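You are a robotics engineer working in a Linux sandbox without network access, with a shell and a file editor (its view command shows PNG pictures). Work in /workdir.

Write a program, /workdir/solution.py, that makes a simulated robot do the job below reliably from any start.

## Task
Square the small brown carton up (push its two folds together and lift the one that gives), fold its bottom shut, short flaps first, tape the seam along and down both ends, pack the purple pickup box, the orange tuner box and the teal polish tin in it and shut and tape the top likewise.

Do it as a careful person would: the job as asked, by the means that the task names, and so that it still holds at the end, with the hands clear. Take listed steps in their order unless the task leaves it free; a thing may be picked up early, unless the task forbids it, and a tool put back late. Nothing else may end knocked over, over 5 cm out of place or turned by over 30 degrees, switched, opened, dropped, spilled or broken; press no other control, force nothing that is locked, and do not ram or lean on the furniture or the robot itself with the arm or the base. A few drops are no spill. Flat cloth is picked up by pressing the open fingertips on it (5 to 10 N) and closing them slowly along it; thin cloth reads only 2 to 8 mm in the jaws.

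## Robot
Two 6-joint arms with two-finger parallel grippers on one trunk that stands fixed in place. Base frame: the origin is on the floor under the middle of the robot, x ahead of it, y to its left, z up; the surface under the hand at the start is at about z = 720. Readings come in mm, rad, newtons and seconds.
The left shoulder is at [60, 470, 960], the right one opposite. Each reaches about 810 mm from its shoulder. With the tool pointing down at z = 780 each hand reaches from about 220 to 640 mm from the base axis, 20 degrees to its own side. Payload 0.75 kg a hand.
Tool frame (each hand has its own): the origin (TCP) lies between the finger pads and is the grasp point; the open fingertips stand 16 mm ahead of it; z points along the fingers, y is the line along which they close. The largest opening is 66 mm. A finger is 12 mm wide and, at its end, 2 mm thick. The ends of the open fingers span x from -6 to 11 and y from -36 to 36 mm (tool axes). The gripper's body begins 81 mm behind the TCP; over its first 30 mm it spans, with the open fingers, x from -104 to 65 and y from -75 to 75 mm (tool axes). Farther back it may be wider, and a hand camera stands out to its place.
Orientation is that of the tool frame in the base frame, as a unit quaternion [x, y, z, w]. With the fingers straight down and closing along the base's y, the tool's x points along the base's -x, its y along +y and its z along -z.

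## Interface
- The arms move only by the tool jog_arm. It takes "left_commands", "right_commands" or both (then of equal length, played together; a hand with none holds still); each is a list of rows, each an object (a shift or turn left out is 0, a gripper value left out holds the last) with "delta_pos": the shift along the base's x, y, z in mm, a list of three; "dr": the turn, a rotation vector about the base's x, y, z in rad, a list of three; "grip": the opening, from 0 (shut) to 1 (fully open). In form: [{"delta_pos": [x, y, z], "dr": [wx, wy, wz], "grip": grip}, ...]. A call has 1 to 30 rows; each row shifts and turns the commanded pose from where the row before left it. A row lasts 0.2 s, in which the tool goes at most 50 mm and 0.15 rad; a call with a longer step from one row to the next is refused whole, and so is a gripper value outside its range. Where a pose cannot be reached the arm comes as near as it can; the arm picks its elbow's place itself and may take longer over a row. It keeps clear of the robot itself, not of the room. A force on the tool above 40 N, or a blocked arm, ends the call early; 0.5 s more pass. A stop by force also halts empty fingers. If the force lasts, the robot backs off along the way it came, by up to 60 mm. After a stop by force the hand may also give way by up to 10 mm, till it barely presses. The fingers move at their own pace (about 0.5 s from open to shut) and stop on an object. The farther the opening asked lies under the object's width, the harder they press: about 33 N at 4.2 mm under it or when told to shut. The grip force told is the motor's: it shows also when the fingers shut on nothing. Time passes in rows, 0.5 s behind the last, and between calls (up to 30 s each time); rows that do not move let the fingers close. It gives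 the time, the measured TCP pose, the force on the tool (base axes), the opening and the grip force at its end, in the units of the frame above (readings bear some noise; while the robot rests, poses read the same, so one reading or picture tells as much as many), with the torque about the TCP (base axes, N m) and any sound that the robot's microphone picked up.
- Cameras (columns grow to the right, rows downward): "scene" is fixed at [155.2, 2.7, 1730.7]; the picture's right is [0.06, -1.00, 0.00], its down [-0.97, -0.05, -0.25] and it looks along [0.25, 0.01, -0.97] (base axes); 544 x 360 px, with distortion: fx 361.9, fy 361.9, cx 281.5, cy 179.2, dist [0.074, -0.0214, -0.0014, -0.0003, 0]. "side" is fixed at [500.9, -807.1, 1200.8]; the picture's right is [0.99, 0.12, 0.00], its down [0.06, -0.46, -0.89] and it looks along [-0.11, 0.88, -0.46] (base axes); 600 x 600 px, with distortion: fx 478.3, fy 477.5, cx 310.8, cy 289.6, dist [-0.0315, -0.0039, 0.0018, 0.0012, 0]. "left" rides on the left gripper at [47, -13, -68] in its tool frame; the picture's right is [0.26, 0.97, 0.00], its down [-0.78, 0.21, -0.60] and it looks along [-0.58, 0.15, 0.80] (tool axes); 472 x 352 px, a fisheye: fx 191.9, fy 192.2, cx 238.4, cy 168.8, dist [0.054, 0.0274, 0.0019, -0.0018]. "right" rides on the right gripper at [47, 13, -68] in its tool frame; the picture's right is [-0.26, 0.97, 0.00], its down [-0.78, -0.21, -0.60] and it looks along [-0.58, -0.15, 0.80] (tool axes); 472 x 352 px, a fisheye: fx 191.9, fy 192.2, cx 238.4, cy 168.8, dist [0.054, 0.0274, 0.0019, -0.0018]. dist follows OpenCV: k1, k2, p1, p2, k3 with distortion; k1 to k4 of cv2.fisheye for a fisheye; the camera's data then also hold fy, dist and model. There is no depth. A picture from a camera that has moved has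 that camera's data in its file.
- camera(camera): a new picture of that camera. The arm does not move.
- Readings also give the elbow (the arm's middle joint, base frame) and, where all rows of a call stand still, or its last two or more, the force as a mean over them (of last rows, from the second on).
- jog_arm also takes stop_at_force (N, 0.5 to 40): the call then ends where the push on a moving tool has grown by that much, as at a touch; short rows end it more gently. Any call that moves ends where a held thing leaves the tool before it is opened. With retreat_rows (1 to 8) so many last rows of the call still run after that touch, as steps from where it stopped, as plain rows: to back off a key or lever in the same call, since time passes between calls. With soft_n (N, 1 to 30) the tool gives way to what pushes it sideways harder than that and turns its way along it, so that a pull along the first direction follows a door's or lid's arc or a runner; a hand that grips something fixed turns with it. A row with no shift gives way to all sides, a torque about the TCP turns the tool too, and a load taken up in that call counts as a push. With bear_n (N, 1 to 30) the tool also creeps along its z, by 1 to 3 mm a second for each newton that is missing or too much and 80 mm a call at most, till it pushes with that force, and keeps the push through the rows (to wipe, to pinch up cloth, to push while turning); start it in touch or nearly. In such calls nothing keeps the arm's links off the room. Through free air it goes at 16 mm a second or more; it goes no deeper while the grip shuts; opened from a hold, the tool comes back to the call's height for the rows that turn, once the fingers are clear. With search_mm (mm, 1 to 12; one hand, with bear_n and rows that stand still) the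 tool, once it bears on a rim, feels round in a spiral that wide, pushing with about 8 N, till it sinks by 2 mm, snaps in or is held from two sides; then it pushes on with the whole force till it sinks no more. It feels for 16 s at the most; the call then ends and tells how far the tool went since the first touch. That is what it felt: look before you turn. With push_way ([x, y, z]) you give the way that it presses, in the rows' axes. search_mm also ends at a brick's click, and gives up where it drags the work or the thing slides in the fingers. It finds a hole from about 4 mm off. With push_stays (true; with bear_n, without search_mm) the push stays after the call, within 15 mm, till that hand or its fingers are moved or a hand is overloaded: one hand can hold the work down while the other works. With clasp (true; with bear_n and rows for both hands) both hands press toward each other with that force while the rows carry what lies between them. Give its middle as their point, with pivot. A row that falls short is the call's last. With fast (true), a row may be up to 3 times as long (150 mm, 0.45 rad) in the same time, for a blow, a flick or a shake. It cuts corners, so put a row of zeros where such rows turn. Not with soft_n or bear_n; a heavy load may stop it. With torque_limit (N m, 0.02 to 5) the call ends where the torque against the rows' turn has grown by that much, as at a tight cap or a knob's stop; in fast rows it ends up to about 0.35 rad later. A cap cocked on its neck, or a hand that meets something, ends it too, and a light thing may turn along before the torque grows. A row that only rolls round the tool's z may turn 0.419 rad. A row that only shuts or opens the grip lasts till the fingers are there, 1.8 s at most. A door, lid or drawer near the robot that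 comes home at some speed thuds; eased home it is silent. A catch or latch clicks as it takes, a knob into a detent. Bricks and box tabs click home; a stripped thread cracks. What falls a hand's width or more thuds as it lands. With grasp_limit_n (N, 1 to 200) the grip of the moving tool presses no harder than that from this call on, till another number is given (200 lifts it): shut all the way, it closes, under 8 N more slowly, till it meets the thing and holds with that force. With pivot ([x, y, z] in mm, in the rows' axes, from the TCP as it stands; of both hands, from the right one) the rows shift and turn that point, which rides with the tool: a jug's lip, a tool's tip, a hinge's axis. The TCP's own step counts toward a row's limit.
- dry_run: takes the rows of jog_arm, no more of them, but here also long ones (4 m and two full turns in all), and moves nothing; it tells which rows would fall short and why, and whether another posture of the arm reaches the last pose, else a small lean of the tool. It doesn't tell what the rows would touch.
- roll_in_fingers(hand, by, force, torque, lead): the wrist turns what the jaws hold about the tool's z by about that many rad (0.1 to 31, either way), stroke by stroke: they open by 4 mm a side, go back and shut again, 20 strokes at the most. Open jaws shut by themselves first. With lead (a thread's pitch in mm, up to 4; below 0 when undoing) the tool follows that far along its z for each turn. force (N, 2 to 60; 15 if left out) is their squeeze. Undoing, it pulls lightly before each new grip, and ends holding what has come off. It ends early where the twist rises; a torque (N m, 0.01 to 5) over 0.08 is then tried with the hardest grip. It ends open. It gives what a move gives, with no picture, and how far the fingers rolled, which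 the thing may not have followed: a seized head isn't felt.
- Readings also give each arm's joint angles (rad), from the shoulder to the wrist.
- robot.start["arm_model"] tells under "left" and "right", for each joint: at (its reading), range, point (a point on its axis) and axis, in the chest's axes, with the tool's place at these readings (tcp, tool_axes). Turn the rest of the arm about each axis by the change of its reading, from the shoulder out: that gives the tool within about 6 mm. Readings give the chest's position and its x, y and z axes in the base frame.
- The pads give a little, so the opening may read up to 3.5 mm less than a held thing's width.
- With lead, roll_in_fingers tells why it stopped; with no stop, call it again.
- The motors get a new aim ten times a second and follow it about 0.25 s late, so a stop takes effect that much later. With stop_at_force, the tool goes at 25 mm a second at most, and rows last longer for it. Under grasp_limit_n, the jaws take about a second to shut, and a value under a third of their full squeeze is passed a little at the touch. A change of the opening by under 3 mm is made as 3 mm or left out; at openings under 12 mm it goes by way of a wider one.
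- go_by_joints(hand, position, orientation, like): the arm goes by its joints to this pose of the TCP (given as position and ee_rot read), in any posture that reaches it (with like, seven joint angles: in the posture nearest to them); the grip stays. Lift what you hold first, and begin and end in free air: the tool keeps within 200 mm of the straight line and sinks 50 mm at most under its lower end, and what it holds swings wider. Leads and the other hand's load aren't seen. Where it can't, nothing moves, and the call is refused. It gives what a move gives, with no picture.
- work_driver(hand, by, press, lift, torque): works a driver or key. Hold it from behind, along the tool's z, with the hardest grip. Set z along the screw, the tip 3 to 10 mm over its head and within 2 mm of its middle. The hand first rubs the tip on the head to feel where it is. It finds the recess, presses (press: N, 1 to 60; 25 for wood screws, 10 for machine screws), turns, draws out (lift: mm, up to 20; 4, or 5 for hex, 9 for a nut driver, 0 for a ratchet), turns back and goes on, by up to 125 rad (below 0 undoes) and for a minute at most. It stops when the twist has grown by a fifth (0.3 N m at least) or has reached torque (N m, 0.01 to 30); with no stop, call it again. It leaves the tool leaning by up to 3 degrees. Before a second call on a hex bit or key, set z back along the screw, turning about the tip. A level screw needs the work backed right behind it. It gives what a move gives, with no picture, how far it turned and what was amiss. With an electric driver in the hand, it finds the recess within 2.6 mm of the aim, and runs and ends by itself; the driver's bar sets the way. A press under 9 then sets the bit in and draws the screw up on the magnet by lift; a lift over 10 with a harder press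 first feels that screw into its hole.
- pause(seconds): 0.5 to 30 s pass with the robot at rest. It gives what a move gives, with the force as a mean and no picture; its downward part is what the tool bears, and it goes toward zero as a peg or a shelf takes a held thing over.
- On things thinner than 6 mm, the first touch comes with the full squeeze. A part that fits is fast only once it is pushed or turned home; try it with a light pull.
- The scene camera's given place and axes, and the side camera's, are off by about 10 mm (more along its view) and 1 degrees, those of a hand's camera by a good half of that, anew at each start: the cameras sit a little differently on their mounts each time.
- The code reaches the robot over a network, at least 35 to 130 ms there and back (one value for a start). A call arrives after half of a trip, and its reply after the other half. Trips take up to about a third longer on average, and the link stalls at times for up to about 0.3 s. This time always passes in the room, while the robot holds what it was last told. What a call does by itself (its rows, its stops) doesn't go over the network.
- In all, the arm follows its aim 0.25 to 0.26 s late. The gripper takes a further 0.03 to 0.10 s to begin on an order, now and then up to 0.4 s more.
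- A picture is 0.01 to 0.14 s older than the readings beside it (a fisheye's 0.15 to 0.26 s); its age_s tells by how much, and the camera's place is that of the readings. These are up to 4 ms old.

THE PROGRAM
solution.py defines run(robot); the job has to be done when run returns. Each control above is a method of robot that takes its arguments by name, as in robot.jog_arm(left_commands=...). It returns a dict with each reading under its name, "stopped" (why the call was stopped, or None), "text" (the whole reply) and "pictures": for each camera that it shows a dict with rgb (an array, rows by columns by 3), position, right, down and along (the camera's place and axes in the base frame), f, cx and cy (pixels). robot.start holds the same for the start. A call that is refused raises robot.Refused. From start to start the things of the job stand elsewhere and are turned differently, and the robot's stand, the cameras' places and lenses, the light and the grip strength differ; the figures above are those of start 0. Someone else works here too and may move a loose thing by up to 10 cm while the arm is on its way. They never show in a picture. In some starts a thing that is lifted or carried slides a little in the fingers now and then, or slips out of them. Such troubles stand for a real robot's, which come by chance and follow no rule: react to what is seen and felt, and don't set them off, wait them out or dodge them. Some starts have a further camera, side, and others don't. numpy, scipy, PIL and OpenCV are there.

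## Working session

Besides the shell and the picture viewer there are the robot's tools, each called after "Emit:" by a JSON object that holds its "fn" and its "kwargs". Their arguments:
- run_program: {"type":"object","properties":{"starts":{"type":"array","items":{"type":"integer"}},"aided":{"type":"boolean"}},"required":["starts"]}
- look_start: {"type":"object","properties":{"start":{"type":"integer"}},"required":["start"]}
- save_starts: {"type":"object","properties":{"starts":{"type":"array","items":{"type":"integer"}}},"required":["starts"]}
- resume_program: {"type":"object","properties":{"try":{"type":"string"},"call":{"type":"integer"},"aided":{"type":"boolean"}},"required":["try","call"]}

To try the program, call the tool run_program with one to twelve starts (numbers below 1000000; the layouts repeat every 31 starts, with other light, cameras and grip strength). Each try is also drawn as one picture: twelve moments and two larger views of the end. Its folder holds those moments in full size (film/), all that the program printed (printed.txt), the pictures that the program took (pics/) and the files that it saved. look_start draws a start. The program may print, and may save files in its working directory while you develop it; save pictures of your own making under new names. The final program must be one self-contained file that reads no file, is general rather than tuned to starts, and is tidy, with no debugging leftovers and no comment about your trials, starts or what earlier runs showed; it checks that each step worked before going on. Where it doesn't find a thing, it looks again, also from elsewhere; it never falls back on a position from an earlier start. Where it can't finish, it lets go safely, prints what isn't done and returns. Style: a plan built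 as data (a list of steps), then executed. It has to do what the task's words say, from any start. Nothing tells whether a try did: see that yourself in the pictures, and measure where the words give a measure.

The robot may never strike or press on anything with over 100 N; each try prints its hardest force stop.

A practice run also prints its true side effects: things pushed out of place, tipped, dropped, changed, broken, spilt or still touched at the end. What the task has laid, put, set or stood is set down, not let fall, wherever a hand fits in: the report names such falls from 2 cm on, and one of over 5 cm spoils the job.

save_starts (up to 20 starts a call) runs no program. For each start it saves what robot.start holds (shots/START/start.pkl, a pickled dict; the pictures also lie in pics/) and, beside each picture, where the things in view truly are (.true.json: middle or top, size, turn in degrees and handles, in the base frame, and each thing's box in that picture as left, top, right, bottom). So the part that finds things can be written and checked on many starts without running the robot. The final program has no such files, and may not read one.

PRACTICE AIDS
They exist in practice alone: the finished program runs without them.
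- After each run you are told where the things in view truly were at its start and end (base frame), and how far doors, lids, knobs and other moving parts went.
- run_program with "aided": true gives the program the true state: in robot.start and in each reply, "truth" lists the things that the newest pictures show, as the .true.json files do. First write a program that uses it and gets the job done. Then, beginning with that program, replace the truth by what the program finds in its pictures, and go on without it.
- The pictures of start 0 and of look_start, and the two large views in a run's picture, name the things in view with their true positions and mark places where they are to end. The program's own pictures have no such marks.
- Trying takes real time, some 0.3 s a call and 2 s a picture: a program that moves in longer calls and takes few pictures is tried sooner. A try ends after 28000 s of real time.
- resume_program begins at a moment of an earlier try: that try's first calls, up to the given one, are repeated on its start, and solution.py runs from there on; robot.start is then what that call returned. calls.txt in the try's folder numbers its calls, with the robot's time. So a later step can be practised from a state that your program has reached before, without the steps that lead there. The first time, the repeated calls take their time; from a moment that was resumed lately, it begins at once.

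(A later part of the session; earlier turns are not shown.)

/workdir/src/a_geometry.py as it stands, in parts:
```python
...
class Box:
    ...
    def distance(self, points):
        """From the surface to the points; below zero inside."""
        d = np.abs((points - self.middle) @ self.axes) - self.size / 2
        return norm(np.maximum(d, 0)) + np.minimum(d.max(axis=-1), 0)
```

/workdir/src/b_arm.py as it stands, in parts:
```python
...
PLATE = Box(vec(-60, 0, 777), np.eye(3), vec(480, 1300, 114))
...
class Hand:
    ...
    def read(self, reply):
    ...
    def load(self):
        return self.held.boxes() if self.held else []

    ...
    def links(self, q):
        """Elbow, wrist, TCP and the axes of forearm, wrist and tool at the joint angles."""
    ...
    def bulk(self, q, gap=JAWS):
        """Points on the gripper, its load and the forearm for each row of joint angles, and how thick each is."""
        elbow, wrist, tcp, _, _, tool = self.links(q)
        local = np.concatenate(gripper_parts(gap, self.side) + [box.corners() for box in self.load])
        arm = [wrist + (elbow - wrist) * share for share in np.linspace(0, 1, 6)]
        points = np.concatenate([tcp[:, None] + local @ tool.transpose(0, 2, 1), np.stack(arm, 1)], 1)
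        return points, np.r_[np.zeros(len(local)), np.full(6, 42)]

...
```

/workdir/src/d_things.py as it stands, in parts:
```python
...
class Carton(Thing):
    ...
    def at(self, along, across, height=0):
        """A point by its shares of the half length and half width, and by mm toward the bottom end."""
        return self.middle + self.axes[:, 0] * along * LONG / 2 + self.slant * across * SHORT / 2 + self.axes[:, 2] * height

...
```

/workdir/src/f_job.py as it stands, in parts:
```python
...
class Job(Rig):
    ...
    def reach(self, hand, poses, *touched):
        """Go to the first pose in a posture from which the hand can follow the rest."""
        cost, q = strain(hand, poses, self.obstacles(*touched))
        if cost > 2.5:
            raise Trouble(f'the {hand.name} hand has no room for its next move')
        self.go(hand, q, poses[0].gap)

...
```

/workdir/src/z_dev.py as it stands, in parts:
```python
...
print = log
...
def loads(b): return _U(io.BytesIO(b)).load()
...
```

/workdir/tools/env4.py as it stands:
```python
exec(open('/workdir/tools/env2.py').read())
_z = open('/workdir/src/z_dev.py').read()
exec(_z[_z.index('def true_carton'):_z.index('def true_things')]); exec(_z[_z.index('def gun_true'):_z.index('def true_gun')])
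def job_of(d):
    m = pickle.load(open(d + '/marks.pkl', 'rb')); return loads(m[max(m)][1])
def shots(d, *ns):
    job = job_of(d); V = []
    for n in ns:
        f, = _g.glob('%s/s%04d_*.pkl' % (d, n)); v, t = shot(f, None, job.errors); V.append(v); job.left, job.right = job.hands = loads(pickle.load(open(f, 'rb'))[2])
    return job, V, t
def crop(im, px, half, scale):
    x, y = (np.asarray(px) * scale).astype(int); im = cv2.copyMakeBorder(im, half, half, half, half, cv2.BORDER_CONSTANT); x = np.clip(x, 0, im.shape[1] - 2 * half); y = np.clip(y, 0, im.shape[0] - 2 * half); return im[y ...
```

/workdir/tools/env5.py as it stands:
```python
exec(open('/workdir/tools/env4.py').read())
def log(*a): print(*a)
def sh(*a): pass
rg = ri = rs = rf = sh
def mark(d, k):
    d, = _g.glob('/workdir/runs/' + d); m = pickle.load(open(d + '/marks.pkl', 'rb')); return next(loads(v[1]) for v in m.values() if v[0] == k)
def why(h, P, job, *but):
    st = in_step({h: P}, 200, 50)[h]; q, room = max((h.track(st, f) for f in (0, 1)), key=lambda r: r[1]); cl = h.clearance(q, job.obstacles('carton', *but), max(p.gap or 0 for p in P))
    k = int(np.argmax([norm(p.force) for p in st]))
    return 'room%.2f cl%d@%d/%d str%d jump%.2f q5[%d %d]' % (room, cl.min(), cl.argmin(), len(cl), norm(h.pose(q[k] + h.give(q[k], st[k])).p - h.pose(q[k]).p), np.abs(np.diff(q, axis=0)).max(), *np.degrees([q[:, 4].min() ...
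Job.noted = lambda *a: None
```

```bash
cd /workdir; awk '$1>=705 && $1<=790' runs/093_start94/log.txt | cut -c1-250 | grep -v TROUBLE | head -32; echo; awk '$1>=120 && $1<=200' runs/093_start95/log.txt | cut -c1-250 | grep -v TROUBLE | head -30
```

```text
706  stances (-8, 60) (-8, 48)
711  look carton m0.57 n497 err [1 0 0] th0 [2 -3 0 1] C[384 -136 772] d-55 th88 T[0 59 -1 65] B[90 90 90 0]
716  ! left hand out of reach, approached as far as the arm can: row 7 (row 7: the arm would meet the robot's body; short by 6.0 mm and 0.0 rad)
716 fold the long top flaps: a pose was out of reach
721  l e[0 0 0] f[-2 4 14] r e[0 0 0] f[1 0 12] C[384 -136 772] d-55 th88 T[0 125 -1 113]
733  look carton m0.53 n229 err [0 0 0] th-1 [0 -16 0 3] C[380 -129 772] d-58 th88 T[0 74 -1 67] B[90 90 90 0]
739  stances (-8, 60) (0, 48)
744  look carton m0.55 n494 err [1 0 0] th0 [1 -17 0 -3] C[380 -129 772] d-58 th88 T[0 74 -1 67] B[90 90 90 0]
748  ! left hand out of reach, approached as far as the arm can: row 7 (row 7: the arm would meet the robot's body; short by 6.0 mm and 0.0 rad)
748 fold the long top flaps: a pose was out of reach
753  l e[0 0 0] f[-1 2 14] r e[0 0 0] f[-3 -1 16] C[380 -129 772] d-58 th88 T[0 124 -1 113]
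765  look carton m0.53 n236 err [1 0 0] th-1 [-1 -16 0 3] C[374 -121 772] d-62 th88 T[0 74 -1 67] B[90 90 90 0]
771  stances (-8, 54) (0, 54)
776  look carton m0.52 n504 err [1 -1 0] th0 [1 -17 0 -1] C[374 -121 772] d-62 th88 T[0 74 -1 67] B[90 90 90 0]
780  l e[-1 3 -5] f[-1 2 17] r e[-6 -6 -9] f[0 -1 17] C[374 -121 772] d-62 th88 T[0 118 -1 119] B[90 90 90 0]
781  l e[-2 0 0] f[-2 -1 19] o64 r e[-3 0 -3] f[4 1 12] C[374 -121 772] d-62 th88 T[0 108 -1 106] B[90 90 90 0]
782  l e[-4 -2 2] f[-8 6 23] o63 r e[0 1 2] f[6 4 17] o64 C[374 -121 772] d-62 th88 T[6 100 5 96] B[90 90 90 0]
783  l e[-6 -3 0] f[-9 7 23] o55 r e[1 2 1] f[10 5 13] o56 C[374 -121 772] d-62 th88 T[18 93 16 88] B[90 90 90 0]
784  l e[-7 -3 1] f[-10 6 24] o43 r e[3 2 1] f[12 6 10] o44 C[373 -122 772] d-63 th88 T[32 87 30 87] B[90 90 90 0]
785  l e[-8 -3 0] f[-9 7 23] o32 r e[2 1 1] f[6 3 17] o33 C[373 -122 772] d-63 th88 T[45 88 41 88] B[90 90 90 0]
786  l e[-9 -3 0] f[-11 12 26] o21 r e[3 1 2] f[9 6 15] o23 C[373 -122 772] d-63 th88 T[54 88 51 88] B[90 90 90 0]
788 eased l e[-9 -6 4] f[-2 0 1] o24 r e[5 0 7] f[2 0 -1] o26 C[373 -123 772] d-63 th88 T[47 88 47 88] B[90 90 90 0]
789 eased l e[-6 -4 2] f[1 -2 -1] o36 r e[3 -2 4] f[1 0 -2] o36 C[374 -124 772] d-63 th88 T[40 88 39 88] B[90 90 90 0]
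790 eased l e[-3 -3 1] f[3 -3 0] o48 r e[1 0 2] f[1 0 -2] o48 C[375 -125 772] d-63 th88 T[30 87 29 87] B[90 90 90 0]

124  look carton m0.61 n335 err [0 -1 0] th-1 C[424 -93 794] d-94 th88
124 == 2 stand it on end t263
131  look carton m0.59 n448 err [0 -1 0] th-1 C[424 -93 794] d-94 th88
132  ! right hand out of reach, approached as far as the arm can: row 5 (row 5: the arm would meet the robot's body; short by 10.0 mm and 0.017 rad)
132 stand it on end: a pose was out of reach
137  l e[-3 1 8] f[1 0 0] r e[0 0 0] f[0 0 1] o40 C[424 -93 794] d-94 th88
145  look carton m0.62 n335 err [0 -1 0] th-1 C[424 -93 794] d-94 th88
152  look carton m0.60 n446 err [0 -1 0] th-1 C[424 -93 794] d-94 th88
153  ! right hand out of reach, approached as far as the arm can: row 5 (row 5: the arm would meet the robot's body; short by 10.0 mm and 0.017 rad)
153 stand it on end: a pose was out of reach
158  l e[0 0 13] f[0 0 0] r e[0 0 0] f[-1 -1 1] o40 C[424 -93 794] d-94 th88
166  look carton m0.61 n335 err [0 -1 0] th-1 C[424 -93 794] d-94 th88
173  look carton m0.61 n444 err [0 -1 0] th-1 C[424 -93 794] d-94 th88
174  ! right hand out of reach, approached as far as the arm can: row 5 (row 5: the arm would meet the robot's body; short by 9.0 mm and 0.017 rad)
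174 stand it on end: a pose was out of reach
179  l e[0 0 14] f[1 -1 0] r e[0 0 0] f[0 0 1] o40 C[424 -93 794] d-94 th88
180  ! right hand out of reach, approached as far as the arm can: row 1 (row 1: the arm would meet the robot's body; short by 4.0 mm and 0.017 rad)
180 letting go: a pose was out of reach
188  look carton m0.62 n333 err [0 -1 0] th-1 C[424 -93 794] d-94 th88
195  look carton m0.59 n446 err [0 -1 0] th-1 C[424 -93 794] d-94 th88
198 pinched r e[2 1 3] f[0 0 1] o2 C[425 -89 794] d-95 th88
```

```bash
cd /workdir; awk '($1>=70 && $1<=110) || ($1>=468 && $1<=500)' runs/093_start116/log.txt | cut -c1-250 | grep -v TROUBLE; echo; awk '$1>=378 && $1<=400' runs/093_start96/log.txt | cut -c1-250 | grep -v TROUBLE; awk '$1>=630 && $1<=668' runs/093_start96/log.txt | cut -c1-200 | grep -v TROUBLE
```

```text
71  look carton m0.74 n91 err [0 0 0] th0 C[399 -235 726] d-103 th2
79  ! left hand out of reach, approached as far as the arm can: row 1 (row 1: joint 2 at its end (1 is at the shoulder); short by 8.0 mm and 0.0 rad)
79 square the carton up: a pose was out of reach
83  l e[0 0 0] f[-4 6 1] r e[0 0 0] f[1 0 9] C[400 -239 727] d-103 tip2 th2
90  look carton m0.74 n144 err [0 0 0] th0 C[399 -237 726] d-106 th2
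90  best [418.8 -257.5 -70] 0.4 now 12.1
94  look carton m0.75 n92 err [0 0 0] th0 C[399 -237 726] d-106 th2
106 slid to [400 -240 726] -70 l e[1 0 4] f[1 -2 0] r e[4 -2 0] f[-3 -6 19] C[399 -248 728] d-68 tip2 th2
107  ! left hand out of reach, approached as far as the arm can: row 2 (row 2: joint 2 at its end (1 is at the shoulder); short by 14.0 mm and 0.0 rad)
107 square the carton up: a pose was out of reach
472  look purple m0.70 n104 err [1 -1 0]
474  look purple m0.66 n99 err [2 -1 0]
477 astride l e[0 -1 0] f[-4 5 2] o66 in [-4 -3 11] C [-140 190] z [729.0, 769.0] tilt 0 dy0 C[416 -209] d-52 
478 held l e[2 -2 0] f[0 0 4] o57 in [-5 -3 10] C [-139 189] z [729.0, 769.0] tilt 0 dy0 C[416 -209] d-52 
479  ! stopped in row 7 (left hand): the arm was blocked; the commanded pose is now the measured one 
479 pack the purple box: stopped in row 7 (left hand): the arm was blocked; the commanded pose is now the measured one
483  l e[0 0 0] f[2 -1 -3] o55 r e[0 0 0] f[1 0 0] C[416 -209 772] d-52 th87
486  ! left hand out of reach, approached as far as the arm can: row 11 (row 11: the arm is stretched; short by 7.0 mm and 0.0 rad)
486 letting go: a pose was out of reach
492 low l e[3 0 1] f[1 -2 -3] o55 in [0 -3 4] C [-136 196] z [744.0, 794.0] tilt 10 dy-2 C[416 -209] d-52 
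495 down l e[2 2 0] f[-4 5 -1] o55 in [1 -3 5] C [-138 200] z [733.0, 782.0] tilt 9 dy-2 C[416 -209] d-52 
496 open l e[4 0 4] f[-5 4 1] o66 in [-2 -5 16] C [-136 199] z [729.0, 769.0] tilt 0 dy-2 C[416 -209] d-52 
500  look carton m0.73 n113 err [0 1 0] th0 [1 -2 0 3] C[415 -209 772] d-52 th88

378 (120 -62 48 -8 1 13) R[121 3 -69] L49 t0 y3 in [17 0 2] [13 -8 -15] e[-5 -1 2] f[11 3 -4] o27 C[386 -153] d-50 
379  ! heard: snap
379 (120 -62 41 -7 0 12) R[122 4 -68] L41 t0 y3 in [17 0 2] [13 -7 -15] e[-7 1 2] f[9 4 -5] o27 C[386 -153] d-50 
380 (120 -61 34 -7 0 12) R[123 3 -61] L36 t0 y3 in [18 -1 2] [14 -8 -15] e[-5 1 8] f[11 3 -3] o27 C[386 -153] d-50 
381 (123 -60 26 -6 0 10) R[130 5 -57] L28 t0 y3 in [18 -1 2] [14 -8 -15] e[-2 4 10] f[11 4 1] o27 C[386 -153] d-50 
382 (160 np.float64(-26) np.float64(39)) R[184 5 -45] L33 t-4 y5 in [19 -1 2] [8 -3 -10] e[1 0 -1] f[-4 -2 -5] o24 C[386 -153] d-50 
383 (160 60 20) R[180 14 51] L15 t-4 y3 in [20 -1 3] [5 1 -8] e[-1 0 -1] f[2 1 -6] o24 C[386 -153] d-50 
386  ! left hand out of reach, approached as far as the arm can: row 1 (row 1: joint 2 at its end (1 is at the shoulder); short by 6.0 mm and 0.017 rad)
386 tape the bottom: a pose was out of reach
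391  l e[0 0 0] f[-2 2 0] r e[1 4 1] f[0 1 -5] o23 C[385 -153 841] d-50 th87
395 left off C[385 -153 841] d-50 th87
400 over home R[-401 -117 -156] L11 t27 y-17 in [20 2 4] [1 -6 -1] e[1 -1 1] f[4 -4 4] o22 C[385 -153] d-50 
634  look tin m0.33 n66 err [9 9 0]
636  look tin m0.32 n66 err [7 7 0]
639 astride r e[-2 0 -2] f[-4 -4 1] o66 in [10 1 7] C [-166 171] z [720.0, 779.0] tilt 11 dy65 C[422 -205] d-49 
640 held r e[-2 2 -1] f[-4 -4 1] o49 in [10 0 4] C [-166 171] z [724.0, 779.0] tilt 5 dy62 C[422 -205] d-49 
644 over r e[-1 -2 -2] f[3 2 -2] o49 in [11 2 4] C [0 15] z [907.0, 963.0] tilt 5 dy62 C[422 -205] d-49 
647 inside r e[0 -4 -3] f[3 2 -4] o49 in [12 2 4] C [2 14] z [792.0, 847.0] tilt 5 dy62 C[422 -205] d-49 
653 down r e[0 0 0] f[-1 0 4] o49 in [12 2 4] C [2 26] z [751.0, 805.0] tilt 5 dy62 C[422 -205] d-49 
654 open r e[-1 2 0] f[-2 0 2] o64 in [23 1 31] C [1 27] z [723.0, 774.0] tilt 0 dy62 C[422 -205] d-49 
658  look carton m0.60 n216 err [-1 -2 0] th0 [2 0 2 0] C[422 -205 772] d-49 th87
659  look tin m0.56 n43 err [0 -5 0]
659 == 11 fold the short top flaps t1167
663  look carton m0.62 n150 err [-1 -2 0] th-1 [1 1 2 1] C[422 -205 772] d-49 th87 B[0 90 0 90]
667 near l e[1 3 -1] f[-2 3 1] o39 r e[2 -2 0] f[3 -1 -2] o40 C[422 -205 772] d-49 th87
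668 shoved l e[-5 0 -3] f[3 -1 -3] o40 r e[4 -4 0] f[4 -4 -3] o41 C[383 -144 772] d-54 th87
```

```bash
cd /workdir; grep -h -o -E "(left|right) hand out of reach.*" runs/0[6-9]*/log.txt | sed -E 's/.*\(row [0-9]+: //' | sed -E 's/\(1 is at the shoulder\)//' | awk -F';' '{split($2,a," "); k=$1; n[k]++; s[k]=s[k]" "int(a[3])} END{for(k in n) print n[k],k,substr(s[k],1,200)}'
```

```text
5 joint 2 at its end   10 24 8 14 6
2 joint 5, 6 at its end   13 4
5 the arm can't take that pose from this posture  5 17 5 6 19
14 joint 5 at its end   3 3 12 9 7 11 11 9 11 7 5 3 4 7
5 the arm is stretched  19 9 6 24 7
18 the arm would meet the robot's body  8 12 6 3 12 14 6 9 12 4 8 20 6 6 10 10 9 4
3 joint 6 at its end   8 8 24
```

```bash
cd /workdir; cat > tools/t_pl.py <<'E'
exec(open('/workdir/tools/env5.py').read())
import re
for f in sorted(_g.glob('/workdir/runs/0[89]*/log.txt')):
    d=f[:-8]
    for l in open(f):
        m=re.match(r"(\d+)\s+! (\w+) hand out of reach.*robot's body; short by ([\d.]+)",l)
        if not m: continue
        n=int(m[1]); fs=sorted(x for k in range(1,7) for x in _g.glob('%s/s%04d_*.pkl'%(d,n+k)))
        if not fs: continue
        try: hs=loads(pickle.load(open(fs[0],'rb'))[2])
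        except Exception as e: continue
        h=hs[m[2]=='right']; P,th=h.bulk(h.joints[None],h.gap); D=PLATE.distance(P)[0]-th; k=D.argmin()
        P2,th=h.bulk((h.joints-h.zero_error)[None],h.gap); D2=PLATE.distance(P2)[0]-th
        print(d[14:],n,m[2],m[3],'clear %.0f'%D.min(),'told %.0f'%D2.min(),k,len(D),P[0,k].round(),'tcp',h.at.p.round(),'wrist',h.links(h.joints)[1].round(), 'z',h.at.R[:,2].round(1))
E
python3 tools/t_pl.py
```

```text
082_start40 768 left 6.0 clear 2 told -2 40 80 [173. -70. 836.] tcp [ 283. -104.  825.] wrist [192.  38. 930.] z [ 0.5 -0.7 -0.5]
083_start61 887 left 9.0 clear -11 told -9 62 80 [169.  20. 813.] tcp [240. -27. 833.] wrist [150. 101. 957.] z [ 0.5 -0.6 -0.6]
083_start66 730 left 4.0 clear 5 told 2 40 80 [178. -68. 839.] tcp [ 287. -103.  826.] wrist [200.  41. 932.] z [ 0.4 -0.7 -0.5]
088_start85 89 right 8.0 clear 36 told 35 48 80 [ 172. -458.  870.] tcp [ 273. -452.  772.] wrist [ 278. -451.  972.] z [-0. -0. -1.]
091_start77 122 right 20.0 clear -6 told -9 62 80 [ 174. -236.  814.] tcp [ 246. -232.  775.] wrist [ 215. -228.  972.] z [ 0.2 -0.  -1. ]
093_start94 716 left 6.0 clear 3 told -1 40 80 [175. -57. 837.] tcp [ 281. -102.  824.] wrist [205.  49. 930.] z [ 0.4 -0.8 -0.5]
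093_start94 748 left 6.0 clear 3 told -1 40 80 [176. -38. 837.] tcp [280. -88. 824.] wrist [211.  66. 931.] z [ 0.3 -0.8 -0.5]
093_start95 132 right 10.0 clear 5 told 3 63 80 [ 175. -195.  839.] tcp [ 281. -197.  818.] wrist [ 149. -191.  967.] z [ 0.7 -0.  -0.7]
093_start95 153 right 10.0 clear 5 told 3 63 80 [ 175. -196.  839.] tcp [ 280. -199.  818.] wrist [ 149. -192.  968.] z [ 0.7 -0.  -0.8]
093_start95 174 right 9.0 clear 6 told 4 63 80 [ 175. -196.  840.] tcp [ 281. -198.  818.] wrist [ 149. -192.  968.] z [ 0.7 -0.  -0.8]
```

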